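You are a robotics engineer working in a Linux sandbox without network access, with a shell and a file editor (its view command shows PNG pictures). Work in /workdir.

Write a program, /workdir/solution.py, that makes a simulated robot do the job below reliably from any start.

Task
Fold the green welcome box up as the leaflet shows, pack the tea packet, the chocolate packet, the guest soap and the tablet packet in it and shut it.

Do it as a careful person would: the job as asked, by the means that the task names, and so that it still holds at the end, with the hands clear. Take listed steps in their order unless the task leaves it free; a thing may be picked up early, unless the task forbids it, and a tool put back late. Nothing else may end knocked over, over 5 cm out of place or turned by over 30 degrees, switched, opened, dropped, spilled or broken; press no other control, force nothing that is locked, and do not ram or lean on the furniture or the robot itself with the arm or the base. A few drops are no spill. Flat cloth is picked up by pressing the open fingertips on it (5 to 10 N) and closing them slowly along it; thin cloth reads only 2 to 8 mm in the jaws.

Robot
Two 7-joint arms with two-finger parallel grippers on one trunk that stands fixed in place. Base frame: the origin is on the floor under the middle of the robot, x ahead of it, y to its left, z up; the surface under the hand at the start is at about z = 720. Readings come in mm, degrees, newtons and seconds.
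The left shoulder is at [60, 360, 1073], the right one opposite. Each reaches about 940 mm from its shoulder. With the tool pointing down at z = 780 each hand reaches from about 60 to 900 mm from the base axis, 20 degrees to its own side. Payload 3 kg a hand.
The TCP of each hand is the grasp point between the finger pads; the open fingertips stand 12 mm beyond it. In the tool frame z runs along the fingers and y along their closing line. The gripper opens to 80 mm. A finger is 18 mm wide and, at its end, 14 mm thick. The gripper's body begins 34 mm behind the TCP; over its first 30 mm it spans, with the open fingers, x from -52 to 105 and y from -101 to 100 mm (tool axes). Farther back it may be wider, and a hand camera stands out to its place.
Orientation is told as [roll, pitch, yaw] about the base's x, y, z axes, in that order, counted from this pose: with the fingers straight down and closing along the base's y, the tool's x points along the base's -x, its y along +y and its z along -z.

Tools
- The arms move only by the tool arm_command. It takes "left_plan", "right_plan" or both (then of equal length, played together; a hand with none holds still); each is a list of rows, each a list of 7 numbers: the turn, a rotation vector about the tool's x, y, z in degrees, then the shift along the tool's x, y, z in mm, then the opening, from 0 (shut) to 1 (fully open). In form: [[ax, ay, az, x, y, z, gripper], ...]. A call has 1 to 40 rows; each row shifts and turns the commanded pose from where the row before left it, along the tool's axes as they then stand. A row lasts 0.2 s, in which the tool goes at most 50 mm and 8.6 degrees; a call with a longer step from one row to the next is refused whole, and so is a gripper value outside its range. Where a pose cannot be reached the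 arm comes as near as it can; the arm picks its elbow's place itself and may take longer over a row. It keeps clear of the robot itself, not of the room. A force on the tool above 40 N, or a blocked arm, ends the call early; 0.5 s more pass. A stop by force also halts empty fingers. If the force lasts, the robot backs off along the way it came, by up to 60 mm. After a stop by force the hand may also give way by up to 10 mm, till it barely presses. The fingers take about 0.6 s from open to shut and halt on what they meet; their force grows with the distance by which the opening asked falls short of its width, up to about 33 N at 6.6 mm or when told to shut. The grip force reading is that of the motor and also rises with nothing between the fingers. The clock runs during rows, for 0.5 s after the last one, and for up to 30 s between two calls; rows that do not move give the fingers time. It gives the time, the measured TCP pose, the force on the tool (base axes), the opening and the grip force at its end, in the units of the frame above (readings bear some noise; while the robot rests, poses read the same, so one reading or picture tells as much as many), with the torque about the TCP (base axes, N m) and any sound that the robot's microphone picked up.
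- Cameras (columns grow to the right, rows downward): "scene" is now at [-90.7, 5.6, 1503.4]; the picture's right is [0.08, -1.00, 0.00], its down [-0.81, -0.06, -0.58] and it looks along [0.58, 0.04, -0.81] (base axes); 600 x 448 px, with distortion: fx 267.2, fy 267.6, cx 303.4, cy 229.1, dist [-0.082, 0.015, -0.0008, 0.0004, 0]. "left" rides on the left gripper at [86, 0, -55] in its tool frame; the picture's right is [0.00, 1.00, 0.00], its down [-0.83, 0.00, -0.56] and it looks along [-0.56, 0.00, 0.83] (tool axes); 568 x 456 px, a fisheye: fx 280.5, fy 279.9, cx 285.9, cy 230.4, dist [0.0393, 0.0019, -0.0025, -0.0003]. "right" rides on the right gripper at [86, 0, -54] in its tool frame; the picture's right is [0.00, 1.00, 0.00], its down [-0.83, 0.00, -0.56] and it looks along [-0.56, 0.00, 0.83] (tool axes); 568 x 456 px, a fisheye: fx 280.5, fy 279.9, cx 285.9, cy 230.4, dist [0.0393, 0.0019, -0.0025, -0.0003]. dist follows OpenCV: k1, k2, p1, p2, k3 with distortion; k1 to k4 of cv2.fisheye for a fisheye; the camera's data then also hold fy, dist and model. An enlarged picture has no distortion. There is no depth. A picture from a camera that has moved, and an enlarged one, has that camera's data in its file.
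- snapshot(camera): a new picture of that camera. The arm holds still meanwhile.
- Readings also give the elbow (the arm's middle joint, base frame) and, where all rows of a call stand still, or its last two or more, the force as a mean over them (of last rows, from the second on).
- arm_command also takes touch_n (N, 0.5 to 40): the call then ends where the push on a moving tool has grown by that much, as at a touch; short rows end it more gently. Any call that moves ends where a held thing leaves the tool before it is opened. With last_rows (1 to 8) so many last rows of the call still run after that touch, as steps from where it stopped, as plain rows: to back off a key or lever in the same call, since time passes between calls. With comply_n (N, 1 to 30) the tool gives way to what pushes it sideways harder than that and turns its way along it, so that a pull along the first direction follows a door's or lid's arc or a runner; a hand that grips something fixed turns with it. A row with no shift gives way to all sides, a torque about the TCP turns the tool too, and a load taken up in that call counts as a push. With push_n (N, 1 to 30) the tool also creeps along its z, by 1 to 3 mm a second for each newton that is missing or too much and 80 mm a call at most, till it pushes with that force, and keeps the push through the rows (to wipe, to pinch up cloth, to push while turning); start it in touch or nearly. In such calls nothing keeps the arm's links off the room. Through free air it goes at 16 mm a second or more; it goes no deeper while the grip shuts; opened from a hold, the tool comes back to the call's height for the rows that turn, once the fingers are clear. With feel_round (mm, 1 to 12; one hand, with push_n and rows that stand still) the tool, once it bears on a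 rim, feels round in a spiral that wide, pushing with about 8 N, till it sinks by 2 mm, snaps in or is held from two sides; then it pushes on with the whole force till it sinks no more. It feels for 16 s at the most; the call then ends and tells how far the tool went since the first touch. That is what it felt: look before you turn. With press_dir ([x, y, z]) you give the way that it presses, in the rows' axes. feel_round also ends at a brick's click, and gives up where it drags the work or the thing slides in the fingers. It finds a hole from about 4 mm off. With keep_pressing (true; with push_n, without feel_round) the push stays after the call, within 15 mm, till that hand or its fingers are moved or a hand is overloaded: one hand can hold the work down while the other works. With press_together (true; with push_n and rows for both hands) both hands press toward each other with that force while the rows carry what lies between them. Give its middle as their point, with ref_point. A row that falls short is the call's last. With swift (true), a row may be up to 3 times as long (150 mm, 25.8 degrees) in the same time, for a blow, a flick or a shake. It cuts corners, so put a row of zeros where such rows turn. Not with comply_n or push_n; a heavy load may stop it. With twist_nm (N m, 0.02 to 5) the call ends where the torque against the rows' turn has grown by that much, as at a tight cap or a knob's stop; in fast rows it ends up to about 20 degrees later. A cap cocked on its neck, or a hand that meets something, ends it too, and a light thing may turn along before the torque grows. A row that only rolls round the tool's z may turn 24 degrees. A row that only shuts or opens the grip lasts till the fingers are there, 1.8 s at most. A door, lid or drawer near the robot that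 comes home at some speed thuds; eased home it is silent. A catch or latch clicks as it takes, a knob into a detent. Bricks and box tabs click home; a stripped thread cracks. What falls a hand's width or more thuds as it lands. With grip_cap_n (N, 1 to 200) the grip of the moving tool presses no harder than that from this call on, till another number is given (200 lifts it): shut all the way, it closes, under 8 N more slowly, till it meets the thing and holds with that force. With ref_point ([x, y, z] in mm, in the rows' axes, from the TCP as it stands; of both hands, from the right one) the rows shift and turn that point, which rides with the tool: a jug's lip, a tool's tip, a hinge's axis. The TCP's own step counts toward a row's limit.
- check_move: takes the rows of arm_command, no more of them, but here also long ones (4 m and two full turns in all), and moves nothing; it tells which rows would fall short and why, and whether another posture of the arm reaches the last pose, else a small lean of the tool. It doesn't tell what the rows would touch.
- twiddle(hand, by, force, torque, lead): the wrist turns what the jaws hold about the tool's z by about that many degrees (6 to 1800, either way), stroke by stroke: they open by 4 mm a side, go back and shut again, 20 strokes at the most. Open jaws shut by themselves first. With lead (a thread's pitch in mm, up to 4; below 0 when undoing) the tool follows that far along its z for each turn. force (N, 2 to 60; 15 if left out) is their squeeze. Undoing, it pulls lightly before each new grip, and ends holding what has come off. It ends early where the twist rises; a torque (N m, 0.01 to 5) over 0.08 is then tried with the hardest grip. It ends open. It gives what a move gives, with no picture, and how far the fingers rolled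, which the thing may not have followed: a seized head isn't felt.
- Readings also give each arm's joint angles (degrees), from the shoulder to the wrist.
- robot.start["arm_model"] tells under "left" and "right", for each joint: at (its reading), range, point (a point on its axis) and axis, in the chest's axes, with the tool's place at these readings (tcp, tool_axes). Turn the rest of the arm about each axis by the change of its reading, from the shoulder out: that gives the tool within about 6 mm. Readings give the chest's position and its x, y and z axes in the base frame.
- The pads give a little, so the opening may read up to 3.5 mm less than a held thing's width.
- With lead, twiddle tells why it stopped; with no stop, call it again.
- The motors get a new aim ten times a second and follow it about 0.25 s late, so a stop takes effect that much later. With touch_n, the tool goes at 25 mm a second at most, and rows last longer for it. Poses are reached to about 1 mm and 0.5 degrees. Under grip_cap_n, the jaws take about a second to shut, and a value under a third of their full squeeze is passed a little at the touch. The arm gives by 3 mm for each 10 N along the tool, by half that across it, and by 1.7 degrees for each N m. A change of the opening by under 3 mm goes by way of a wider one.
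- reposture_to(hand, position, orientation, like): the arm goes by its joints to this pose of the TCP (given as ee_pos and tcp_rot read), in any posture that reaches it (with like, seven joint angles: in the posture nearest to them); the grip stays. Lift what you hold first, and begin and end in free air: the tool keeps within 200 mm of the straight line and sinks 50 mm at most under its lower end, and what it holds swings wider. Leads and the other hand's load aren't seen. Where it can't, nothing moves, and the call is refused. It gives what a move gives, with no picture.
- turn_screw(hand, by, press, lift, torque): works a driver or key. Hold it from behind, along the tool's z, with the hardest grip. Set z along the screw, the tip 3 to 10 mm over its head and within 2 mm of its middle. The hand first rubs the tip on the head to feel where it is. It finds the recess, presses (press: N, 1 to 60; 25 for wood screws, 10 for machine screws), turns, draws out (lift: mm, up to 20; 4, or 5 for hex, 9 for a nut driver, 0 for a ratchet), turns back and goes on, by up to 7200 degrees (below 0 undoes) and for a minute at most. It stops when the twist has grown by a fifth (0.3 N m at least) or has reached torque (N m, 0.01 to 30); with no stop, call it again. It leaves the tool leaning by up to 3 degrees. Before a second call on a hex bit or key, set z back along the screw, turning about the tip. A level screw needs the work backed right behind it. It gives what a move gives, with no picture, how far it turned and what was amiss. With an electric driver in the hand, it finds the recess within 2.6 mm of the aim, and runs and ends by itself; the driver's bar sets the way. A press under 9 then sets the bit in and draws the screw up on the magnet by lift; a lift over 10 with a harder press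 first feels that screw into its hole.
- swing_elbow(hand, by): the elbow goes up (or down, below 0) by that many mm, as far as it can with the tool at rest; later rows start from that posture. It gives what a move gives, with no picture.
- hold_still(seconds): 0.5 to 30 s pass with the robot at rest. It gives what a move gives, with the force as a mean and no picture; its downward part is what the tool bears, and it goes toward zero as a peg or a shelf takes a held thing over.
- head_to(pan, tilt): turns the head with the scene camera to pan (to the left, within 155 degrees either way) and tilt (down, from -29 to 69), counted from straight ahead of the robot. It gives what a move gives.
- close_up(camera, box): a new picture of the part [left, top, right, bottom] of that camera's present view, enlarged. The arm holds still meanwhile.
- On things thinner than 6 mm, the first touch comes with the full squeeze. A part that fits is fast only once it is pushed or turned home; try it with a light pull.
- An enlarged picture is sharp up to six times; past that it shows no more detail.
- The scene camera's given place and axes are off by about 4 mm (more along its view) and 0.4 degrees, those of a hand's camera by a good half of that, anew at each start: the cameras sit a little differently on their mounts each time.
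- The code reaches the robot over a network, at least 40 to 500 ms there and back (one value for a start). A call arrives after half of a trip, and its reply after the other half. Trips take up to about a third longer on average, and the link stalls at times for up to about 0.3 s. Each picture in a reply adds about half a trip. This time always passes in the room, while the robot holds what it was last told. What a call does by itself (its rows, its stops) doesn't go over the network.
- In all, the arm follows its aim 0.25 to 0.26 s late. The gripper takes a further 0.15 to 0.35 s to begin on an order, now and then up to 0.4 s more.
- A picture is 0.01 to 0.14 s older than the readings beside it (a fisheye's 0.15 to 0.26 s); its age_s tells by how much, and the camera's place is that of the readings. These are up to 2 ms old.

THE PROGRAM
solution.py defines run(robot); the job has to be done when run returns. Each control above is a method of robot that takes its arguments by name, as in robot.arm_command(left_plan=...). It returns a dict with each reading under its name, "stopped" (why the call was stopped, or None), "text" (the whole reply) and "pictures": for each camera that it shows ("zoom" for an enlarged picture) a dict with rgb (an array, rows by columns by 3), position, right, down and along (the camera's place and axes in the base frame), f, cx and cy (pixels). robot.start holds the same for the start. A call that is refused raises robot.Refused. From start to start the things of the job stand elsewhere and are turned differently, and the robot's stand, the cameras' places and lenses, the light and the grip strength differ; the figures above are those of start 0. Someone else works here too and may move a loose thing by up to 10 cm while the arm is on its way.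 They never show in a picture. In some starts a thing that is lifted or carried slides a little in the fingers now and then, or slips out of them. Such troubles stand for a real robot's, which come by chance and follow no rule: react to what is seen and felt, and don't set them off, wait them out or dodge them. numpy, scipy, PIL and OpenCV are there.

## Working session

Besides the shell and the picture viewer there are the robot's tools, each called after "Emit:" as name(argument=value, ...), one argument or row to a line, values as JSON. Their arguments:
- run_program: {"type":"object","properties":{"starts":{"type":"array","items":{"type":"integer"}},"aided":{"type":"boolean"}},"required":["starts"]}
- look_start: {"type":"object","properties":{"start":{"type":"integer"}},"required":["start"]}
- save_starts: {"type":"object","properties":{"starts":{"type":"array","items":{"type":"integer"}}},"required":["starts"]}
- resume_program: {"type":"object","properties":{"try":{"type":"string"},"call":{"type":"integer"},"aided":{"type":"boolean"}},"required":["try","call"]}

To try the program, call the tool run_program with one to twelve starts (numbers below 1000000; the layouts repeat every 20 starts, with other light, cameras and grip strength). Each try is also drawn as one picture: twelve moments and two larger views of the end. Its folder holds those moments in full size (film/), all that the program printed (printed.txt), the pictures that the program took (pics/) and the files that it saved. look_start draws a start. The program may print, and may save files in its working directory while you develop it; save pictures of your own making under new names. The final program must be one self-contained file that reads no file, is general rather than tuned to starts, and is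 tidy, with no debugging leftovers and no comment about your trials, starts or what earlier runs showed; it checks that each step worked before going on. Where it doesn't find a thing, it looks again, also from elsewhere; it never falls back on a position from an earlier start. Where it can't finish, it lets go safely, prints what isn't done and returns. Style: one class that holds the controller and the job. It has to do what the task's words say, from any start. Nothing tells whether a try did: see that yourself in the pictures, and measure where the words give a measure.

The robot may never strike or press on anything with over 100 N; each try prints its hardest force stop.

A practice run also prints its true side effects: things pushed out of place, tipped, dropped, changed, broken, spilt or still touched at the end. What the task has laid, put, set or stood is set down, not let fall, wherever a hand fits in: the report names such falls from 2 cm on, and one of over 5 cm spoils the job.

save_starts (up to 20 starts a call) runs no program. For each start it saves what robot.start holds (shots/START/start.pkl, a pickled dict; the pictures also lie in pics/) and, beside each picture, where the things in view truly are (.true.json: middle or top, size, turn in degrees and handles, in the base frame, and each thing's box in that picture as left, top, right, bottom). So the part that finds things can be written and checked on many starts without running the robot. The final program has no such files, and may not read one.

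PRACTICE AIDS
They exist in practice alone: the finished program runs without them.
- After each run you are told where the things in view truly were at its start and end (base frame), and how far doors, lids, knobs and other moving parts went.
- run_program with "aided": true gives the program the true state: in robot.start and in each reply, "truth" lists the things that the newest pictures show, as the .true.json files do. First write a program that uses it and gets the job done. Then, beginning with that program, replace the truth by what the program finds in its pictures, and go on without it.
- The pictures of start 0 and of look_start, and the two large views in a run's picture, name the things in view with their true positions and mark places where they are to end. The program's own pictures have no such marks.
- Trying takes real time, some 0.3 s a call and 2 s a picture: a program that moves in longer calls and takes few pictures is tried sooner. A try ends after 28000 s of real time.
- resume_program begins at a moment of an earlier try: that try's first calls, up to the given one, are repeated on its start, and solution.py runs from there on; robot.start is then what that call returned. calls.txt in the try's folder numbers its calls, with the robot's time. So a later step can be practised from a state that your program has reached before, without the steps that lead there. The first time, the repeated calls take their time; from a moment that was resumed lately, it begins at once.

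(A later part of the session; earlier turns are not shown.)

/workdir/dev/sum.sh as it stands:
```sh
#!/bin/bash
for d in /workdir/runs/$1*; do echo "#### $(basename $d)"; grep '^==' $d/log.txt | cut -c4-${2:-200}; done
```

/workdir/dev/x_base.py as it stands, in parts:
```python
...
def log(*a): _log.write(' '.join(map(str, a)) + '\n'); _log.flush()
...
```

Emit:
run_program(
  starts=[21,23,25,27],
  aided=true,
)

```text
start 21: the program ran to its end; ended at 278 s after 144 calls; force stops 0; side effects: none; picture: runs/083_start21/film.png
truly, at the start (base frame, mm): green welcome box middle [361.0, 70.0, 721.0], turned -114.0 degrees; tea packet middle [567.0, 378.0, 731.0], turned 121.0 degrees; green welcome box inside top [364.0, 68.0, 723.0], turned -114.0 degrees; chocolate packet middle [639.0, 247.0, 728.0], turned 138.0 degrees; guest soap middle [503.0, -205.0, 729.0], turned 59.0 degrees; tablet packet middle [530.0, -331.0, 729.0], turned -112.0 degrees; green welcome box left inner wall middle [439.0, 246.0, 721.0], turned to 0.0 degrees (shut 90.0, open 0.0); green welcome box left wall top middle [426.0, 217.0, 721.0], turned to 0.0 degrees (shut 90.0, open 0.0); green welcome box left outer wall middle [413.0, 187.0, 721.0], turned to -0.0 degrees (shut 90.0, open 0.0); green welcome box right lid wing middle [473.0, -99.0, 721.0], turned to 0.0 degrees (shut 90.0, open 0.0); green welcome box left back ear middle [487.0, 145.0, 721.0], turned to 0.0 degrees (shut 90.0, open 0.0); welcome box leaflet middle [769.0, -225.0, 853.0], turned -104.0 degrees; green welcome box left front ear middle [332.0, 214.0, 721.0], turned to -0.0 degrees (shut 90.0, open 0.0); green welcome box tuck flap middle [590.0, -32.0, 721.0], turned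 to -0.0 degrees (shut 90.0, open 0.0); green welcome box lid middle [516.0, 1.0, 721.0], turned to -0.0 degrees (shut 90.0, open 0.0); green welcome box right back ear middle [389.0, -74.0, 721.0], turned to 0.0 degrees (shut 90.0, open 0.0)
truly, at the end (base frame, mm): green welcome box middle [364.0, 0.0, 722.0], turned -90.0 degrees; tea packet middle [567.0, 378.0, 731.0], turned 121.0 degrees; green welcome box inside top [368.0, 0.0, 723.0], turned -90.0 degrees; chocolate packet middle [674.0, 335.0, 728.0], turned 178.0 degrees; guest soap middle [433.0, -333.0, 729.0], turned 0.0 degrees; tablet packet middle [530.0, -331.0, 729.0], turned -112.0 degrees; green welcome box left inner wall middle [364.0, 194.0, 722.0], turned to -0.0 degrees (shut 90.0, open 0.0); green welcome box right inner wall middle [363.0, -193.0, 722.0], turned to 0.0 degrees (shut 90.0, open 0.0); green welcome box left wall top middle [364.0, 161.0, 722.0], turned to -0.0 degrees (shut 90.0, open 0.0); green welcome box right wall top middle [363.0, -161.0, 722.0], turned to 0.0 degrees (shut 90.0, open 0.0); green welcome box right back ear middle [448.0, -120.0, 722.0], turned to 1.3 degrees (shut 90.0, open 0.0); green welcome box left back ear middle [449.0, 120.0, 722.0], turned to 0.3 degrees (shut 90.0, open 0.0); green welcome box right lid wing middle [535.0, -109.0, 722.0], turned to 0.0 degrees (shut 90.0, open 0.0); green welcome box left lid wing middle [535.0, 108.0, 722.0], turned to 0.0 degrees (shut 90.0, open 0.0); green welcome box left outer wall middle [364.0, 128.0, 722.0], turned to 0.0 degrees (shut 90.0, open 0.0); green welcome box right outer wall middle [363.0, -128.0, 722.0], turned to -0.0 degrees (shut 90.0, open 0.0)
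truly, parts that move: green welcome box left inner wall turns from 90 (shut) to 0 (open) degrees: 0 at the start, 0 to 0 on the way, -0 at the end; green welcome box left wall top turns from 90 (shut) to 0 (open) degrees: 0 at the start, 0 to 0 on the way, -0 at the end; green welcome box left outer wall turns from 90 (shut) to 0 (open) degrees: -0 at the start, -0 to -0 on the way, 0 at the end; green welcome box right lid wing turns from 90 (shut) to 0 (open) degrees: 0 at the start, 0 to 0 on the way, 0 at the end; green welcome box left back ear turns from 90 (shut) to 0 (open) degrees: 0 at the start, 0 to 0.3 on the way, 0.3 at the end; green welcome box left front ear turns from 90 (shut) to 0 (open) degrees: -0 at the start, -0 to 1.3 on the way, 1.3 at the end; green welcome box tuck flap turns from 90 (shut) to 0 (open) degrees: -0 at the start, -0 to -0 on the way, -0 at the end; green welcome box lid turns from 90 (shut) to 0 (open) degrees: -0 at the start, -0 to -0 on the way, 0 at the end

start 23: the program ran to its end; ended at 498 s after 217 calls; force stops 0; side effects: none; picture: runs/083_start23/film.png
truly, at the start (base frame, mm): green welcome box middle [447.0, 24.0, 721.0], turned -6.0 degrees; tea packet middle [718.0, 220.0, 731.0], turned 105.0 degrees; green welcome box inside top [448.0, 28.0, 723.0], turned -6.0 degrees; chocolate packet middle [698.0, 352.0, 728.0], turned 2.0 degrees; guest soap middle [469.0, -322.0, 729.0], turned 5.0 degrees; tablet packet middle [592.0, -278.0, 729.0], turned 77.0 degrees; green welcome box right lid wing middle [573.0, 183.0, 721.0], turned to 0.0 degrees (shut 90.0, open 0.0); green welcome box right back ear middle [575.0, 96.0, 721.0], turned to 0.0 degrees (shut 90.0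, open 0.0); green welcome box lid middle [465.0, 194.0, 721.0], turned to -0.0 degrees (shut 90.0, open 0.0); green welcome box tuck flap middle [474.0, 274.0, 721.0], turned to -0.0 degrees (shut 90.0, open 0.0); green welcome box back wall middle [456.0, 110.0, 721.0], turned to -0.0 degrees (shut 90.0, open 0.0); green welcome box right front ear middle [558.0, -73.0, 721.0], turned to -0.0 degrees (shut 90.0, open 0.0); green welcome box front wall middle [438.0, -61.0, 721.0], turned to 0.0 degrees (shut 90.0, open 0.0); green welcome box right outer wall middle [575.0, 11.0, 721.0], turned to -0.0 degrees (shut 90.0, open 0.0); green welcome box right wall top middle [607.0, 7.0, 721.0], turned to 0.0 degrees (shut 90.0, open 0.0); green welcome box right inner wall middle [640.0, 4.0, 721.0], turned to 0.0 degrees (shut 90.0, open 0.0)
truly, at the end (base frame, mm): green welcome box middle [415.0, 4.0, 722.0], turned -90.0 degrees; tea packet middle [605.0, 370.0, 731.0], turned 179.0 degrees; green welcome box inside top [419.0, 4.0, 723.0], turned -90.0 degrees; chocolate packet middle [698.0, 352.0, 728.0], turned 2.0 degrees; guest soap middle [469.0, -322.0, 729.0], turned 5.0 degrees; tablet packet middle [596.0, -335.0, 729.0], turned 1.0 degrees; green welcome box left inner wall middle [416.0, 197.0, 722.0], turned to -0.0 degrees (shut 90.0, open 0.0); green welcome box left lid wing middle [570.0, 112.0, 779.0], turned to 0.2 degrees (shut 90.0, open 0.0); green welcome box right inner wall middle [414.0, -190.0, 722.0], turned to 0.4 degrees (shut 90.0, open 0.0); green welcome box right lid wing middle [569.0, -106.0, 779.0], turned to 0.1 degrees (shut 90.0, open 0.0); green welcome box left wall top middle [416.0, 164.0, 722.0], turned to -0.1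 degrees (shut 90.0, open 0.0); green welcome box right wall top middle [414.0, -157.0, 722.0], turned to -0.2 degrees (shut 90.0, open 0.0); green welcome box left back ear middle [498.0, 123.0, 733.0], turned to 0.3 degrees (shut 90.0, open 0.0); green welcome box right back ear middle [497.0, -117.0, 733.0], turned to -0.0 degrees (shut 90.0, open 0.0); green welcome box left front ear middle [350.0, 124.0, 748.0], turned to 0.0 degrees (shut 90.0, open 0.0); green welcome box left outer wall middle [416.0, 132.0, 722.0], turned to 0.3 degrees (shut 90.0, open 0.0)
truly, parts that move: green welcome box right lid wing turns from 90 (shut) to 0 (open) degrees: 0 at the start, 0 to 0.1 on the way, 0.1 at the end; green welcome box right back ear turns from 90 (shut) to 0 (open) degrees: 0 at the start, 0 to 0 on the way, -0 at the end; green welcome box lid turns from 90 (shut) to 0 (open) degrees: -0 at the start, -0 to 32.3 on the way, 13 at the end; green welcome box tuck flap turns from 90 (shut) to 0 (open) degrees: -0 at the start, -0 to 3.9 on the way, 1.2 at the end; green welcome box back wall turns from 90 (shut) to 0 (open) degrees: -0 at the start, -1.2 to 24.1 on the way, 24.1 at the end; green welcome box right front ear turns from 90 (shut) to 0 (open) degrees: -0 at the start, -0 to 0.4 on the way, 0.1 at the end; green welcome box front wall turns from 90 (shut) to 0 (open) degrees: 0 at the start, 0 to 126.2 on the way, 72 at the end; green welcome box right outer wall turns from 90 (shut) to 0 (open) degrees: -0 at the start, -1.2 to -0 on the way, -0.1 at the end

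start 25: the program ran to its end; ended at 538 s after 221 calls; force stops 1, the hardest at 40 N; side effects: none; picture: runs/083_start25/film.png
truly, at the start (base frame, mm): green welcome box middle [442.0, 71.0, 721.0], turned -75.0 degrees; tea packet middle [597.0, 321.0, 731.0], turned -56.0 degrees; green welcome box inside top [446.0, 72.0, 723.0], turned -75.0 degrees; chocolate packet middle [723.0, 310.0, 728.0], turned 63.0 degrees; guest soap middle [610.0, -280.0, 729.0], turned 101.0 degrees; tablet packet middle [581.0, -175.0, 729.0], turned 103.0 degrees; welcome box leaflet middle [859.0, -75.0, 853.0], turned -101.0 degrees; green welcome box left back ear middle [493.0, 208.0, 721.0], turned to 0.0 degrees (shut 90.0, open 0.0); green welcome box left wall top middle [400.0, 226.0, 721.0], turned to 0.0 degrees (shut 90.0, open 0.0); green welcome box left outer wall middle [409.0, 194.0, 721.0], turned to -0.0 degrees (shut 90.0, open 0.0); green welcome box left inner wall middle [392.0, 257.0, 721.0], turned to 0.0 degrees (shut 90.0, open 0.0); green welcome box left lid wing middle [579.0, 220.0, 721.0], turned to 0.0 degrees (shut 90.0, open 0.0); green welcome box right lid wing middle [636.0, 10.0, 721.0], turned to 0.0 degrees (shut 90.0, open 0.0); green welcome box right inner wall middle [492.0, -116.0, 721.0], turned to 0.0 degrees (shut 90.0, open 0.0); green welcome box back wall middle [525.0, 93.0, 721.0], turned to -0.0 degrees (shut 90.0, open 0.0); green welcome box right back ear middle [555.0, -23.0, 721.0], turned to 0.0 degrees (shut 90.0, open 0.0)
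truly, at the end (base frame, mm): green welcome box middle [407.0, 1.0, 722.0], turned -89.0 degrees; tea packet middle [592.0, 333.0, 731.0], turned -20.0 degrees; green welcome box inside top [411.0, 1.0, 723.0], turned -89.0 degrees; chocolate packet middle [723.0, 310.0, 728.0], turned 63.0 degrees; guest soap middle [593.0, -335.0, 729.0], turned 1.0 degrees; tablet packet middle [506.0, -335.0, 729.0], turned 0.0 degrees; green welcome box right inner wall middle [408.0, -192.0, 722.0], turned to 0.4 degrees (shut 90.0, open 0.0); green welcome box left inner wall middle [405.0, 194.0, 722.0], turned to -0.0 degrees (shut 90.0, open 0.0); green welcome box left lid wing middle [564.0, 111.0, 774.0], turned to 0.1 degrees (shut 90.0, open 0.0); green welcome box right lid wing middle [566.0, -106.0, 774.0], turned to 0.7 degrees (shut 90.0, open 0.0); green welcome box left wall top middle [405.0, 162.0, 722.0], turned to -0.1 degrees (shut 90.0, open 0.0); green welcome box right wall top middle [408.0, -160.0, 722.0], turned to -0.3 degrees (shut 90.0, open 0.0); green welcome box left back ear middle [488.0, 122.0, 732.0], turned to 0.2 degrees (shut 90.0, open 0.0); green welcome box right back ear middle [490.0, -118.0, 732.0], turned to 0.8 degrees (shut 90.0, open 0.0); green welcome box right front ear middle [343.0, -119.0, 749.0], turned to 0.0 degrees (shut 90.0, open 0.0); green welcome box left outer wall middle [405.0, 129.0, 722.0], turned to 0.3 degrees (shut 90.0, open 0.0)
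truly, parts that move: green welcome box left back ear turns from 90 (shut) to 0 (open) degrees: 0 at the start, 0 to 0.3 on the way, 0.2 at the end; green welcome box left wall top turns from 90 (shut) to 0 (open) degrees: 0 at the start, -0.1 to 0 on the way, -0.1 at the end; green welcome box left outer wall turns from 90 (shut) to 0 (open) degrees: -0 at the start, -0.4 to 0.3 on the way, 0.3 at the end; green welcome box left inner wall turns from 90 (shut) to 0 (open) degrees: 0 at the start, 0 to 0 on the way, -0 at the end; green welcome box left lid wing turns from 90 (shut) to 0 (open) degrees: 0 at the start, 0 to 0.2 on the way, 0.1 at the end; green welcome box right lid wing turns from 90 (shut) to 0 (open) degrees: 0 at the start, 0 to 0.8 on the way, 0.7 at the end; green welcome box right inner wall turns from 90 (shut) to 0 (open) degrees: 0 at the start, 0 to 0.9 on the way, 0.4 at the end; green welcome box back wall turns from 90 (shut) to 0 (open) degrees: -0 at the start, -1.3 to 22.1 on the way, 22.1 at the end

start 27: the program ran to its end; ended at 532 s after 250 calls; force stops 2, the hardest at 40 N; side effects: none; picture: runs/083_start27/film.png
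truly, at the start (base frame, mm): green welcome box middle [641.0, 92.0, 721.0], turned 92.0 degrees; tea packet middle [540.0, 380.0, 731.0], turned 142.0 degrees; green welcome box inside top [637.0, 92.0, 723.0], turned 92.0 degrees; chocolate packet middle [645.0, 400.0, 728.0], turned -111.0 degrees; guest soap middle [526.0, -193.0, 729.0], turned -166.0 degrees; tablet packet middle [615.0, -268.0, 729.0], turned -122.0 degrees; green welcome box left back ear middle [560.0, -30.0, 721.0], turned to 0.0 degrees (shut 90.0, open 0.0); green welcome box right inner wall middle [634.0, 285.0, 721.0], turned to 0.0 degrees (shut 90.0, open 0.0); green welcome box left inner wall middle [647.0, -101.0, 721.0], turned to 0.0 degrees (shut 90.0, open 0.0); green welcome box left wall top middle [646.0, -69.0, 721.0], turned to 0.0 degrees (shut 90.0, open 0.0); green welcome box right wall top middle [636.0, 253.0, 721.0], turned to 0.0 degrees (shut 90.0, open 0.0); green welcome box left lid wing middle [473.0, -22.0, 721.0], turned to 0.0 degrees (shut 90.0, open 0.0); green welcome box left outer wall middle [645.0, -36.0, 721.0], turned to -0.0 degrees (shut 90.0, open 0.0); green welcome box right outer wall middle [637.0, 220.0, 721.0], turned to -0.0 degrees (shut 90.0, open 0.0); green welcome box right back ear middle [552.0, 209.0, 721.0], turned to 0.0 degrees (shut 90.0, open 0.0); green welcome box right front ear middle [721.0, 215.0, 721.0], turned to -0.0 degrees (shut 90.0, open 0.0)
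truly, at the end (base frame, mm): green welcome box middle [408.0, 2.0, 722.0], turned -89.0 degrees; tea packet middle [533.0, 406.0, 731.0], turned -179.0 degrees; green welcome box inside top [412.0, 3.0, 724.0], turned -89.0 degrees; chocolate packet middle [645.0, 400.0, 728.0], turned -111.0 degrees; guest soap middle [524.0, -335.0, 729.0], turned -179.0 degrees; tablet packet middle [612.0, -334.0, 729.0], turned -179.0 degrees; green welcome box left inner wall middle [406.0, 196.0, 723.0], turned to 0.0 degrees (shut 90.0, open 0.0); green welcome box right inner wall middle [410.0, -191.0, 722.0], turned to 0.4 degrees (shut 90.0, open 0.0); green welcome box left lid wing middle [566.0, 113.0, 770.0], turned to 0.0 degrees (shut 90.0, open 0.0); green welcome box right lid wing middle [569.0, -105.0, 771.0], turned to 0.5 degrees (shut 90.0, open 0.0); green welcome box left wall top middle [406.0, 163.0, 723.0], turned to 0.1 degrees (shut 90.0, open 0.0); green welcome box right wall top middle [410.0, -158.0, 722.0], turned to -0.3 degrees (shut 90.0, open 0.0); green welcome box left back ear middle [490.0, 123.0, 731.0], turned to 0.0 degrees (shut 90.0, open 0.0); green welcome box right back ear middle [492.0, -117.0, 731.0], turned to 0.6 degrees (shut 90.0, open 0.0); green welcome box left outer wall middle [407.0, 130.0, 722.0], turned to 0.5 degrees (shut 90.0, open 0.0); green welcome box left front ear middle [342.0, 122.0, 750.0], turned to 0.4 degrees (shut 90.0, open 0.0)
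truly, parts that move: green welcome box left back ear turns from 90 (shut) to 0 (open) degrees: 0 at the start, 0 to 0.2 on the way, 0 at the end; green welcome box right inner wall turns from 90 (shut) to 0 (open) degrees: 0 at the start, 0 to 0.9 on the way, 0.4 at the end; green welcome box left inner wall turns from 90 (shut) to 0 (open) degrees: 0 at the start, 0 to 0 on the way, 0 at the end; green welcome box left wall top turns from 90 (shut) to 0 (open) degrees: 0 at the start, 0 to 0.1 on the way, 0.1 at the end; green welcome box right wall top turns from 90 (shut) to 0 (open) degrees: 0 at the start, -0.7 to 0.3 on the way, -0.3 at the end; green welcome box left lid wing turns from 90 (shut) to 0 (open) degrees: 0 at the start, 0 to 0 on the way, 0 at the end; green welcome box left outer wall turns from 90 (shut) to 0 (open) degrees: -0 at the start, -0.1 to 0.5 on the way, 0.5 at the end; green welcome box right outer wall turns from 90 (shut) to 0 (open) degrees: -0 at the start, -1.1 to 0.2 on the way, -0.1 at the end
```

```bash
cd /workdir/dev; ./sum.sh 083 130 | grep -v "packets\|head error" | sed 's/ real [0-9]* clicks [0-9]*//' | awk '/^STEP/{printf "%s |",$0; next} {print}' | cut -c1-170
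```

```text
#### 083_start21
  see [361.   70.8 335.9] err [ 0.   0.8 -0.1] 
  edge 223 leaflet [ 680.  -209.3] -13.0
STEP make room call 15 t26 |  see [360.7  70.4 -24. ] err [-0.3  0.4  0. ] Rbackea -4/0
STEP make room call 46 t108 |  see [360.6   1.3  -1.1] err [-0.4  1.3 -0.1] Lfronte 4/?, Lbackea -3/0, Rfronte 5/?
STEP make room call 60 t133 |  see [362.4   1.1  -0.4] err [-0.6  1.1 -0.4] Lfronte 5/?, Lbackea -4/0, Rfronte 7/?
STEP make room call 72 t155 |  see [362.1   1.1  -0.4] err [-0.9  1.1 -0.4] Lfronte 6/?, Lbackea -4/0, Rfronte 7/?
STEP make room call 84 t176 |  see [362.4   1.2  -0.3] err [-0.6  1.2 -0.3] Lfronte 6/?, Lbackea -4/0, Rfronte 5/?
STEP make room call 96 t197 |  see [362.8   1.7  -0.4] err [-1.2  1.7 -0.4] Lfronte 6/?, Lbackea -4/0, Rfronte 6/?
STEP make room call 108 t217 |  see [362.8   1.8  -0.4] err [-1.2  1.8 -0.4] Lfronte 6/?, Lbackea -4/0, Rfronte 7/?
STEP make room call 120 t237 |  see [362.8   1.6  -0.3] err [-1.2  1.6 -0.3] Lfronte 5/?, Lbackea -4/0, Rfronte 7/?
STEP make room call 132 t257 |  see [363.2   1.4  -0.3] err [-0.8  1.4 -0.3] Lfronte 6/?, Lbackea -5/0, Rfronte 6/?
PRINT Not done: make room, lift the front edge, fold the front wall, fold the back wall, fold th
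END t278 real 293
#### 083_start23
  see [448.   23.4  84. ] err [ 1.  -0.6  0. ] 
  edge 275 leaflet [ 764.9 -145.9] 4.0
STEP make room call 15 t26 |  see [448.1  23.4  84. ] err [ 1.1 -0.6 -0. ] Louter 4/?
STEP make room call 46 t117 |  see [400.1  77.5   1.4] err [-0.9 -1.5  0.4] front 5/?, Lfronte 6/0, Louter 3/0, Rfronte 4/?
STEP make room call 65 t156 |  see [397.9   3.8  -3.6] err [-2.1 -1.2  0.4] front 6/?, Lfronte 6/?, Louter 4/0, Rfronte 6/?, Router 4/0
STEP make room call 79 t182 |  see [408.9  -0.2   0.4] err [-2.1 -1.2  0.4] front 6/?, back 3/?, lid -4/?, Lfronte 6/?, Louter 5/0, Rfronte 6/?, Router 4/-0
STEP lift the front edge call 92 t205 |  see [407.4   0.4   0.3] err [-2.6 -0.6  0.3] front 21/?, back 4/?, lid -4/?, Lfronte 5/0, Louter 5/0, Rfronte 4/?, Router 5/0
STEP fold the front wall call 117 t257 |  see [415.7   0.7  -0.6] err [ 1.7 -1.3  0.4] front 72/?
STEP fold the back wall call 136 t309 |  see [416.7   1.2  -0.3] err [ 2.7 -0.8 -0.3] front 72/?, lid 7/?, Lbackea -3/0, Linner 3/-0, Rbackea -3/0, Rinner 5/0
STEP fold the back wall call 163 t373 |  see [416.9   1.7  -0.2] err [ 2.9 -1.3 -0.2] front 73/?, back 18/?, lid 14/?, flap -3/?, Lbackea -4/0, Linner 4/-0, Rbackea -
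STEP fold the back wall call 190 t435 |  see [417.1   2.6  -0.2] err [ 2.1 -1.4 -0.2] front 72/?, back 23/?, lid 16/?, flap -6/?, Lbackea -4/0, Lwing 3/0, Linner 3/-0
PRINT Not done: fold the back wall, fold the left ears, fold the right ears, raise the left wall
END t498 real 513
#### 083_start25
  see [441.6  71.   15.2] err [-0.4 -0.   0.2] 
  edge 323 leaflet [769.9 -54.4] -10.0
STEP make room call 15 t28 |  TROUBLE RuntimeError: stopped in row 8 (right hand): the arm was blocked; the commanded pose is now the measured one
  see [441.1  70.8  15.2] err [-0.9 -0.2  0.2] Lfronte 4/-0, Lbackea -3/0, Rfronte 3/?
STEP make room call 44 t100 |  TROUBLE RuntimeError: stopped in row 9 (left hand): the force on the tool passed its limit at 40 N (the readings are from aft
  see [441.   70.8  15.2] err [-1.  -0.2  0.2] Lfronte 5/-0, Lbackea -3/0, Rfronte 4/?, Rbackea -3/?
STEP make room call 62 t153 |  see [441.   70.9  15.2] err [-1.  -0.1  0.2] Lfronte 5/-0, Lbackea -4/0, Rfronte 4/?, Rbackea -3/?
STEP make room call 70 t180 |  see [454.   -1.1   2.5] err [-1.   0.9  0.5] Lfronte 5/0, Lbackea -4/0, Rfronte 4/0, Rbackea -4/0
STEP lift the front edge call 84 t207 |  see [452.5  -0.6   2.3] err [-0.5  0.4  0.3] front 17/?, Lfronte 4/0, Lbackea -3/0, Rbackea -4/0
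STEP fold the front wall call 109 t262 |  see [456.7   0.2   1.8] err [ 1.7  1.2 -0.2] front 74/?, Lbackea -5/0, Rbackea -4/1
STEP make room call 128 t311 |  see [408.6  -0.1  -0. ] err [ 1.6  0.9 -0. ] front 72/?, Lbackea -5/0, Rbackea -4/1
STEP fold the back wall call 140 t341 |  see [408.4   0.2   0.4] err [1.4 0.2 0.4] front 72/?, Lbackea -4/0, Rbackea -4/1, Router -3/-0
STEP fold the back wall call 167 t406 |  see [408.6   1.1   0.7] err [2.6 0.1 0.7] front 72/?, lid 7/?, Lbackea -5/0, Linner 4/-0, Rbackea -5/1, Router -3/-1
STEP fold the back wall call 194 t471 |  see [408.1   1.8   0.7] err [ 1.1  0.8 -0.3] front 72/?, back 20/?, lid 12/?, Lbackea -7/0, Linner 4/-0, Rbackea -7/1, Rinner
PRINT Not done: fold the back wall, fold the left ears, fold the right ears, raise the left wall
END t538 real 525
#### 083_start27
  see [641.2  91.5 181.5] err [ 0.2 -0.5 -0.5] 
  edge 323 leaflet [814.6 -55.6] -3.0
STEP make room call 15 t25 |  see [ 641.    91.3 -178.5] err [ 0.  -0.7 -0.5] 
STEP make room call 56 t125 |  see [488.6  52.1 -39.8] err [1.6 0.1 0.2] Rbackea -4/0
STEP make room call 80 t175 |  TROUBLE RuntimeError: stopped in row 8 (right hand): the force on the tool passed its limit at 40 N (the readings are from af
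  see [477.2  35.1 -25.8] err [2.2 0.1 0.2] Rbackea -6/-0
STEP make room call 96 t202 |  TROUBLE RuntimeError: stopped in row 8 (right hand): the force on the tool passed its limit at 40 N (the readings are from af
  see [461.1   3.5  -1.7] err [ 1.1  0.5 -0.7] Lfronte 5/1, Rfronte 4/0, Rbackea -4/0
STEP lift the front edge call 113 t231 |  see [459.2   4.3  -1.8] err [ 0.2  1.3 -0.8] front 16/?, Lfronte 3/1, Lbackea -3/0, Rbackea -4/0
STEP fold the front wall call 138 t280 |  see [464.3   3.8  -2.3] err [ 2.3  0.8 -0.3] front 73/?, Lbackea -3/0, Rbackea -5/1
STEP make room call 157 t322 |  see [410.    1.4  -0.1] err [ 2.   1.4 -0.1] front 70/?, Lbackea -4/0, Linner 4/0, Rbackea -4/1, Rinner 5/0
STEP fold the back wall call 169 t348 |  see [410.9   2.1  -0.1] err [ 2.9  1.1 -0.1] front 70/?, Lbackea -4/0, Linner 3/0, Rbackea -5/1, Rinner 6/0
STEP fold the back wall call 196 t407 |  see [410.9   2.9   0.1] err [2.9 0.9 0.1] front 70/?, lid 9/?, Lbackea -5/0, Louter -3/-0, Linner 4/0, Rbackea -4/1, Rinner 6
STEP fold the back wall call 223 t469 |  see [411.3   3.3   0.4] err [ 3.3  1.3 -0.6] front 71/?, back 17/?, lid 14/?, Lbackea -6/0, Linner 5/0, Rbackea -7/1, Router 
PRINT Not done: fold the back wall, fold the left ears, fold the right ears, raise the left wall
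END t532 real 546
```

```bash
cd /workdir/dev; cat > lg.sh <<'E'
#!/bin/bash
# lg.sh run from to [width]
awk -v a=$2 -v b=$3 '$1+0>=a && $1+0<=b' /workdir/runs/$1/log.txt | grep -v "\.park\|^[0-9]* t[0-9.]* park" | sed 's/; the commanded pose now lies on//; s/ (\(left\|right\) hand)//; s/ hand out of reach, approached as far as the arm can//; s/\[ */[/g; s/  */ /g; s/\. / /g; s/\.\]/]/g; s/-0 /0 /g; s/-0\]/0]/g; s/ t[0-9.]* [a-z_]*\./ /; s/,t0)/)/' | cut -c1-${4:-150}
E
chmod +x lg.sh; ./lg.sh 083_start23 141 190; echo; ./lg.sh 083_start25 15 60 260 | grep -B2 -A1 STOP
```

```text
141 reposture l[560 189.9 1009.7] F[0 0 0] g0.0 J[39 0 -20 128 2 50 20] frwa:72 B(414,1,-1)
142 reach l[292.5 -22.4 26.7] F[1 -1 0] g60.2 J[40 62 -13 70 16 48 24] B(414,1,0)
143 touch_table l[292.8 -21.6 6.3] F[0 0 0] g60.2 B(414,1,0)
144 touch_table l[292.8 -21.6 4.9] F[0 1 0] g60.2 B(414,1,0)
145 touch_table l[292.4 -21.8 1.6] F[1 0 0] g60.2 STOP 6: F touch B(414,1,0)
146 press r[0.9 -181.3 5.9] F[-4 -3 25] g79.3 B(414,1,0)
147 lift_edge l[291 -21.4 2.2] F[0 1 0] g60.2 B(414,1,0)
148 lift_edge l[286.6 -21.5 2.6] F[3 1 0] g60.1 B(414,1,0)
149 lift_edge l[284 -20.8 14.4] F[0 0 1] g60.1 B(413,1,0)
150 lift_edge l[285.4 -19.7 14.3] F[5 0 0] g60.0 B(413,1,0)
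151 t339.1 fold_back l[282 -20.6 52 ] F[3 1 0] g59.7 li:6 B(413,1,0)
152 t346.0 fold_back l[102.6 -20.2 213.8] F[-1 0 0] g60.2 left: row 31 (row 31: the arm would meet the other arm; short by 5.0 mm and 0.0 degrees) frw
153 t346.9 fold_back l[102.8 -20 213.7] F[0 0 0] g60.2 left: row 1 (row 1: the arm would meet the other arm; short by 14.0 mm and 0.0 degrees) frwa:72
154 wait frwa:72 li:6 B(413,2,0)
155 t355.6 fold_back l[301.9 -19.5 307.1] F[0 1 0] g60.2 left: row 12 (row 12: the arm is stretched; short by 15.0 mm and 0.0 degrees) frwa:72 li:6 B(
156 t357.3 fold_back l[301.3 -18.8 314 ] F[0 -1 0] g60.2 left: row 1 (row 1: the arm is stretched; short by 17.0 mm and 0.0 degrees) frwa:72 li:6 B(41
157 ease r[1.4 -180.1 6.2] F[1 -2 3] g79.4 frwa:72 li:6 B(414,2,0)
158 withdraw r[0.9 -190.4 32.9] F[1 -1 0] g79.5 frwa:72 li:6 B(414,2,0)
163 close_up scene look_at_box.look_at_box
164 reposture r[420.4 -234.6 1010 ] F[1 -1 0] g79.5 J[12 -26 1 157 27 48 -95] B(414,2,0)
165 reach r[-0.6 -180.9 28.5] F[-1 -1 0] g79.5 J[21 21 8 147 84 15 -143] frwa:72 li:6 B(414,2,0)
166 hold_down r[0 -182.6 9.9] F[1 0 -1] g79.5 frwa:72 li:6 B(414,2,0)
167 hold_down r[0.4 -181.9 6.4] F[0 0 0] g79.5 STOP 6: F touch frwa:72 li:6 B(414,2,0)
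168 reposture l[561 189.6 1009.8] F[-1 -2 0] g60.2 J[38 0 -19 128 2 50 20] frwa:72 li:6 B(414,2,0)
169 reach l[292.9 -20.1 28.5] F[0 0 0] g60.2 J[39 62 -13 71 16 48 25] li:6 B(414,2,0)
170 touch_table l[292.3 -19.6 6.2] F[0 0 0] g60.2 li:6 B(414,2,0)
171 touch_table l[292.8 -22.4 5.1] F[0 -1 0] g60.2 li:6 B(414,2,0)
172 touch_table l[292.7 -22.4 1.6] F[0 0 1] g60.2 STOP 7: F touch li:6 B(414,2,0)
173 press r[0.8 -181.9 5.9] F[-4 -5 28] g79.3 li:6 B(414,2,0)
174 lift_edge l[289.9 -22.6 3.3] F[0 0 0] g60.2 li:6 B(414,2,0)
175 lift_edge l[286 -22.1 2.6] F[-1 0 -1] g60.2 li:6 B(414,2,0)
176 lift_edge l[283.1 -20.7 14.1] F[1 1 0] g60.2 li:10 B(414,2,0)
177 lift_edge l[282.5 -22.1 13.8] F[1 2 0] g60.1 li:9 B(414,2,0)
178 t403.5 fold_back l[274.5 -21.6 52 ] F[1 -1 0] g60.1 li:16 B(414,2,0)
179 t410.2 fold_back l[102.6 -21.4 213 ] F[2 -1 2] g59.9 left: row 30 (row 30: the arm would meet the other arm; short by 13.0 mm and 0.0 degrees) frw
180 t411.1 fold_back l[102.7 -21.4 212.8] F[1 0 1] g59.9 left: row 1 (row 1: the arm would meet the other arm; short by 14.0 mm and 0.0 degrees) frwa:
181 wait frwa:72 li:32 tufl:4 B(414,2,0)
182 t420.0 fold_back l[302.6 -20.7 306 ] F[0 0 0] g60.2 left: row 12 (row 12: the arm is stretched; short by 9.0 mm and 0.0 degrees) bawa:20 frwa:72 l
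183 t420.9 fold_back l[300.9 -20.5 313.3] F[0 0 1] g60.2 left: row 1 (row 1: the arm is stretched; short by 18.0 mm and 0.0 degrees) bawa:20 frwa:72 l
184 ease r[1.4 -180.9 6.3] F[-1 -1 3] g79.4 bawa:20 frwa:72 li:12 B(414,3,0)
185 withdraw r[0.5 -190.8 32.9] F[-1 0 -1] g79.5 bawa:20 frwa:72 li:12 B(414,3,0,t1)
190 close_up scene look_at_box.look_at_box

24 close_up right make_room.held_offset
25 carry r[39.8 -430.7 16.7] F[0 0 1] g39.6 B(442,71,15)
26 set_down r[38.9 -431.5 8.4] F[0 1 1] g39.6 STOP 5: F touch B(442,71,15)
27 withdraw r[38.9 -431.5 8.3] F[0 1 0] g47.4 B(442,71,15)
--
34 close_up right make_room.held_offset
35 carry r[-47.6 -409.2 15.2] F[1 -1 0] g33.2 B(442,71,15)
36 set_down r[-46.8 -408.4 7.9] F[1 0 0] g33.2 STOP 5: F touch B(442,71,15)
37 withdraw r[-46.8 -408.4 7.9] F[0 -1 0] g41.3 B(442,71,15)
38 withdraw r[-47.2 -408.9 77.2] F[1 -1 -1] g41.3 B(442,71,15)
39 raise_hands l[69.8 300.8 398.5] F[0 1 0] g79.9 r[-102.6 -422.7 353.2] F[0 0 0] g79.9 ELBOW-474 STOP 8: the arm was blocked; the commanded pose the right forearm leant on something, up to 46 N hardest press of base, trunk or arm so far: 45 N B(442,71,15)
41 reposture l[469.9 289.8 1009.9] F[0 0 0] g79.9 J[11 -18 -1 148 0 50 10] hardest press of base, trunk or arm so far: 45 N B(442,71,15)
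--
52 pick l[218.1 197.8 11.2] F[0 -1 0] g48.9 hardest press of base, trunk or arm so far: 45 N B(442,71,15)
53 close_up left make_room.held_offset
54 carry l[216.4 214.6 22.1] F[0 0 2] g38.7 STOP 9: F passed its limit at 40 N (the readings hardest press of base, trunk or arm so far: 45 N B(442,71,15)
55 let_go l[216.6 214.5 22.2] F[0 0 0] g24.3 STOP 2: F touch hardest press of base, trunk or arm so far: 45 N B(442,71,15)
56 withdraw l[215.9 214.5 22.4] F[0 0 0] g66.0 hardest press of base, trunk or arm so far: 45 N B(442,71,15)
```

```bash
cd /workdir/dev; grep -n "def " steps.py; grep -n "def edge_lift" -A32 steps.py common.py | cut -c1-260 | head -70
```

```text
4:def fork(B,sg,u,v,z,lu,lv,yaw): return mp(B,sg,(u,v,z),lu,lv,yaw,(0,40,12),1)
5:def pinch_pose(B,sg,a,r,g,v=45): return mp(B,sg,(-56.5-r*cos(a),v,1.5+r*sin(a)),a-90,10,-90,g=g)
6:def unpress(b,h,dz=10):
12:def side_hold(b,B,sg):
16:def ears(b,B,sg):
23:def front_pinch(b,B,sg,a=70):
26:def side_lift(b,B,sg,N=5,h1=15,top=92):
34:    def pt(al):
43:def swing_front(b,B,sg,a,n=14):
46:def wall_pose(B,sg,a,r,g,v=73): return mp(B,sg,(-56.5-r*cos(a),v,1.5+r*sin(a)),a-90,15,90,g=g)
47:def wall_pinch(b,B,sg,a=70):
53:def release(b,h,g=.45):
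55:def roll(b,B,sg):
65:def roll2(b,B,sg,u=-10):
74:def clamp(b,B,sg,n,f,u=-10):
81:def brace(b,B,sg,r,v):
89:def roll3(b,B,sg):
98:def wing_pose(B,sg,e,rho,z=116,lv=62,yaw=-90,w=40,turn=0):
103:def roll4(b,B,sg,a0=45,u=-10):
109:    def pz(w,z,lv,g): return mp(B,sg,(u,99.8,z),0,lv,0,(0,w/2,12),g)
120:def pp(B,sg,r,g,v=62,lv=22): return mp(B,sg,(-56.5,v,1.5+r),0,lv,-90,g=g)
121:def plain_pinch(b,B,sg,r=32,n=14):
126:def flap_pose(B,sg,th,r,g,v=63,lv=62,yaw=90): return mp(B,sg,(56.5-r*sin(th),v,170+r*cos(th)),-th,lv,yaw,g=g)
127:def lid_pt(phi,th,r): return 56.5-109.5*sin(phi)-r*sin(phi+th)+1.5*cos(phi+th),60.5+109.5*cos(phi)+r*cos(phi+th)+1.5*sin(phi+th)
128:def lid_pose(B,sg,phi,th,r,tilt=15,v=0,g=.5):
130:def wing(b,B,sg,first=True):
138:def flap(b,B,sg,top=95):
144:def boxok(b,B):
147:def pack(b,B,name,sg,z0):
155:def close(b,B,sg):
168:def rim_pose(B,sg,z,u=-38,lv=45,turn=30):
171:def rim_hold(b,B,sg,n=18):
174:def rim_off(b,sg):
176:def lid_R(phi): return ry(-phi)
177:def lid_xyz(phi,l,s,v): return A(56.5-l*sin(phi)-s*cos(phi),v,60.5+l*cos(phi)-s*sin(phi))
178:def corner_pose(B,sg,phi,l,v=85.5,s=17,w=30,dl=30,lv=62):
181:def boxnow(b):
183:def guide(b,B,end=62):
196:def mid_pose(B,sg,r,w,gap): return mp(B,sg,(-55+gap,38,1.5+r),0,0,-90,(0,w/2,12),w/80)
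197:def mid_pinch(b,B,sg,n=12):
202:def mid_off(b,B,sg):
206:def clamp_pose(B,sg,phi,l,v=84,s=3,dl=-4,lv=55):
209:def guide2(b,B,end=70):
222:def stop_pose(B,sg,u,z,lv=15,lu=30): return B.pose((u,0*sg,z),B.R@rx(-sg*lv)@ry(lu)@rz(180)@R0,(-9,0,12))+(1,)
223:def backstop(b,B,sg):
226:def tuck(b,B,sg,f0,t0):
237:def tuck_R(B,sg,tw,lv=24): return B.R@rz(sg*tw)@rx(-sg*lv)@ry(-np.interp(tw,[13,29],[7,0]))@R0
238:def tuck_pose(B,sg,phi,th,r=31,tw=13):
241:def top_pose(B,sg,phi,tw,dz=0):
243:def tuck2(b,B,sg,f0,t0):
common.py:29:def edge_lift(b,P,B,e,n,T0,side,N,h1,path,between=None,W=44,bias=2.5,end=-2):
common.py-30-    """e: edge point (u,v) midway between fingers; n inward unit (u,v); side: +-1, lateral side of corner 1 along t=z x n; path: [(inward,height)] of the edge"""
common.py-31-    n=B.R@A(*n,0); t=np.cross([0,0,1.],n)*side; up=A(0,0,1); hw=W/2+14
common.py-32-    sx=np.sign(n@T0[:,0]); sy=np.sign(t@T0[:,1]); c1=A(9*sx,hw*sy,12); c2=A(9*sx,-hw*sy,12)
common.py-33-    E=B.P(*e,0); g=W/80
common.py-34-    def R(roll,yaw): return Rv(np.cross(t,n),yaw)@Rv(np.cross(t,up),roll)@Rv(np.cross(up,n),1)@T0
common.py-35-    def pose(c,p,roll,yaw): Q=R(roll,yaw); return (p-Q@c,Q,g)
common.py-36-    p1=E+hw*t-4*n
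common.py-37-    b.move({P:[pose(c1,p1+25*up,-1.5,bias)]}); b.sync(P); b.move({P:[pose(c1,p1+3*up,-1.5,bias),S]},v=10); b.sync(P)
common.py-38-    b.by(P,[0,0,-8],v=.8,touch_n=1.5)
common.py-39-    if between: between()
common.py-40-    b.by(P,2*n+.3*up,v=1); pd=list(b.cmd[P][1].T@n)
common.py-41-    b.move({P:[S]*5},push_n=N,press_dir=pd,log='push'); b.angles()
common.py-42-    p1=b.cmd[P][0]+b.cmd[P][1]@c1; print('corner1',B.R.T@(p1-B.o)); rho=np.degrees(np.arcsin((h1-1.5)/(2*hw)))
common.py-43-    hs=[q[1] for q in path]; ins=[q[0] for q in path]; d1=np.interp(h1,hs,ins)
common.py-44-    w=[pose(c1,p1+up*h1*s+n*d1*s*s,-1.5+(rho+1.5)*s,bias) for s in steps(0,1,.25)]
common.py-45-    b.move({P:w},push_n=N,press_dir=pd,log='lift1',v=3); b.angles(); p1=b.cmd[P][0]+b.cmd[P][1]@c1
common.py-46-    w=[pose(c1,p1,rho,end+2)]; p2=w[-1][0]+w[-1][1]@c2
common.py-47-    w.append(pose(c2,p2,rho,end))
common.py-48-    b.move({P:w},push_n=N,press_dir=pd,log='hand',w=2); b.angles()
common.py-49-    p2=b.cmd[P][0]+b.cmd[P][1]@c2; print('corner2',B.R.T@(p2-B.o),b.F(Rr))
common.py-50-    return p2,lambda p,roll=rho,yaw=end:pose(c2,p,roll,yaw),rho
common.py-51-def chain(a,rel,ls):
common.py-52-    th=np.cumsum([a]+list(rel)); return A(sum(l*cos(x) for l,x in zip(ls,th)),sum(l*sin(x) for l,x in zip(ls,th))),th[-1]
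common.py-53-def mp(B,sg,tip,lu=0,lv=0,yaw=0,off=(0,0,12),g=None):
common.py-54-    R=B.R@ry(lu)@rx(-sg*lv)@rz(sg*yaw)@R0
common.py-55-    return B.pose((tip[0],sg*tip[1],tip[2]),R,(off[0],sg*off[1],off[2]))+(g,)
common.py-56-def side_pt(a,b,c,r):
common.py-57-    (s,z),th=chain(a,(b,c),(59.1,6.75,r)); return 98.3+s+1.5*sin(th),1.5+z-1.5*cos(th)
common.py-58-def side_tip(a,b,c,ov,lv,L=55):
common.py-59-    if a+b+c>=90-lv: return side_pt(a,b,c,L-ov)
common.py-60-    v,z=side_pt(a,b,c,L); return v-ov*sin(lv),z-ov*cos(lv)
common.py-61-def roll_path(B,sg,a0=40,u=-12):
```

```bash
cd /workdir/dev; grep -l "277" e*.py | tr '\n' ' '; echo; f=$(grep -l "277" e*.py | sort -V | tail -1); echo $f; cut -c1-250 $f | head -50; ./lg.sh 083_start27 81 112 200 | grep -B3 STOP.*passed
```

```text
e23.py 
e23.py
def run(robot):
    b=Bot(robot); B=Box(374,23.3,-.5); H,P=Rr,L
    b.by(P,[-50,0,15],v=10); b.by(P,[0,0,60]); b.sync(P); b.angles()
    b.by(H,[0,0,14],v=5); b.sync(H)
    TH=B.T(yaw=90,roll=20); oH=(9,0,12)
    b.move({H:[B.pose((0,-190,12),TH,oH)+(1,)],P:[B.pose((270,-30,100),B.T(0),(9,0,12))+(.55,)]}); b.sync(H); b.sync(P)
    ls=(59,109.5,52.4); rel=lambda a:A(.82,.2)*min(a,16)
    ed=lambda a:chain(a,rel(a),ls)
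    path=[(220.9-ed(a)[0][0],ed(a)[0][1]) for a in np.arange(0,16.1,1.)]
    p2,pose,rho=edge_lift(b,P,B,(277.4,-22),(-1,0),B.T(0),-1,2.8,24,path,between=lambda:hold(b,H,B,(0,-190),TH,oH,n=27,want=(2,0)),W=60)
    a1=np.interp(24,[q[1] for q in path],np.arange(0,16.1,1.)); q=B.R.T@(p2-B.o); u0=q[0]-ed(a1)[0][0]; print('a1',a1,'u0',u0)
    def pt(a):
        (u,z),th=ed(a); d=A(cos(th),0,sin(th)); tip=A(u0+u,q[1],z)
        ov=np.interp(a,[a1,35,45,70],[24-q[2],11,11,20])
        tip=tip+(A(0,0,-ov) if th<90 else -ov*d)
        return pose(B.P(*tip),np.interp(a,[50,80],[rho,0]))
    a0=a1
    for a in (12,20,30,45,70,110,130,136):
        r=b.move({P:[pt(t) for t in steps(a0,a,2 if a<50 else 4)]},v=15,log=f'to{a}'); b.angles(); a0=a
        if r['stopped']: return
    b.note(robot.hold_still(seconds=3)); b.angles()
    b.move({P:[pt(t) for t in steps(136,60,6)]},v=30,log='back'); b.angles(); b.by(P,[0,0,40]); b.angles(); joints(b)
84 slide_blank r[77.9 -168.5 5.3] F[0 0 0] g0.2 B(487,52,-40)
85 slide_blank r[78.1 -167.5 0.4] F[0 1 -1] g0.2 STOP 8: F touch B(487,52,-40)
86 slide_blank l[-94.8 142.2 0.6] F[0 0 1] g0.1 r[95.5 -165.5 2.2] F[0 0 0] g0.2 B(481,43,-34)
87 slide_blank l[-93.5 141.8 2.4] F[0 0 0] g0.1 r[94.5 -164.7 0.7] F[-1 -1 0] g0.2 STOP 8: F passed its limit at 40 N (the reading B(475,34,-26)
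--
101 slide_blank r[-76.4 -167.7 0.2] F[0 0 0] g0.2 STOP 8: F touch B(475,35,-26)
102 slide_blank l[50.7 161.1 2.3] F[0 1 0] g0.1 r[-52.7 -183 1.7] F[0 0 0] g0.2 B(473,30,-21)
103 slide_blank l[40.8 158.3 0.6] F[0 0 0] g0.1 r[-43.7 -186.6 1.4] F[-1 0 0] g0.2 B(466,16,-11)
104 slide_blank l[42.9 158.4 1.4] F[1 0 0] g0.1 r[-47.5 -181.7 0.4] F[0 0 0] g0.2 STOP 8: F passed its limit at 40 N (the reading B(460,3,-1)
```

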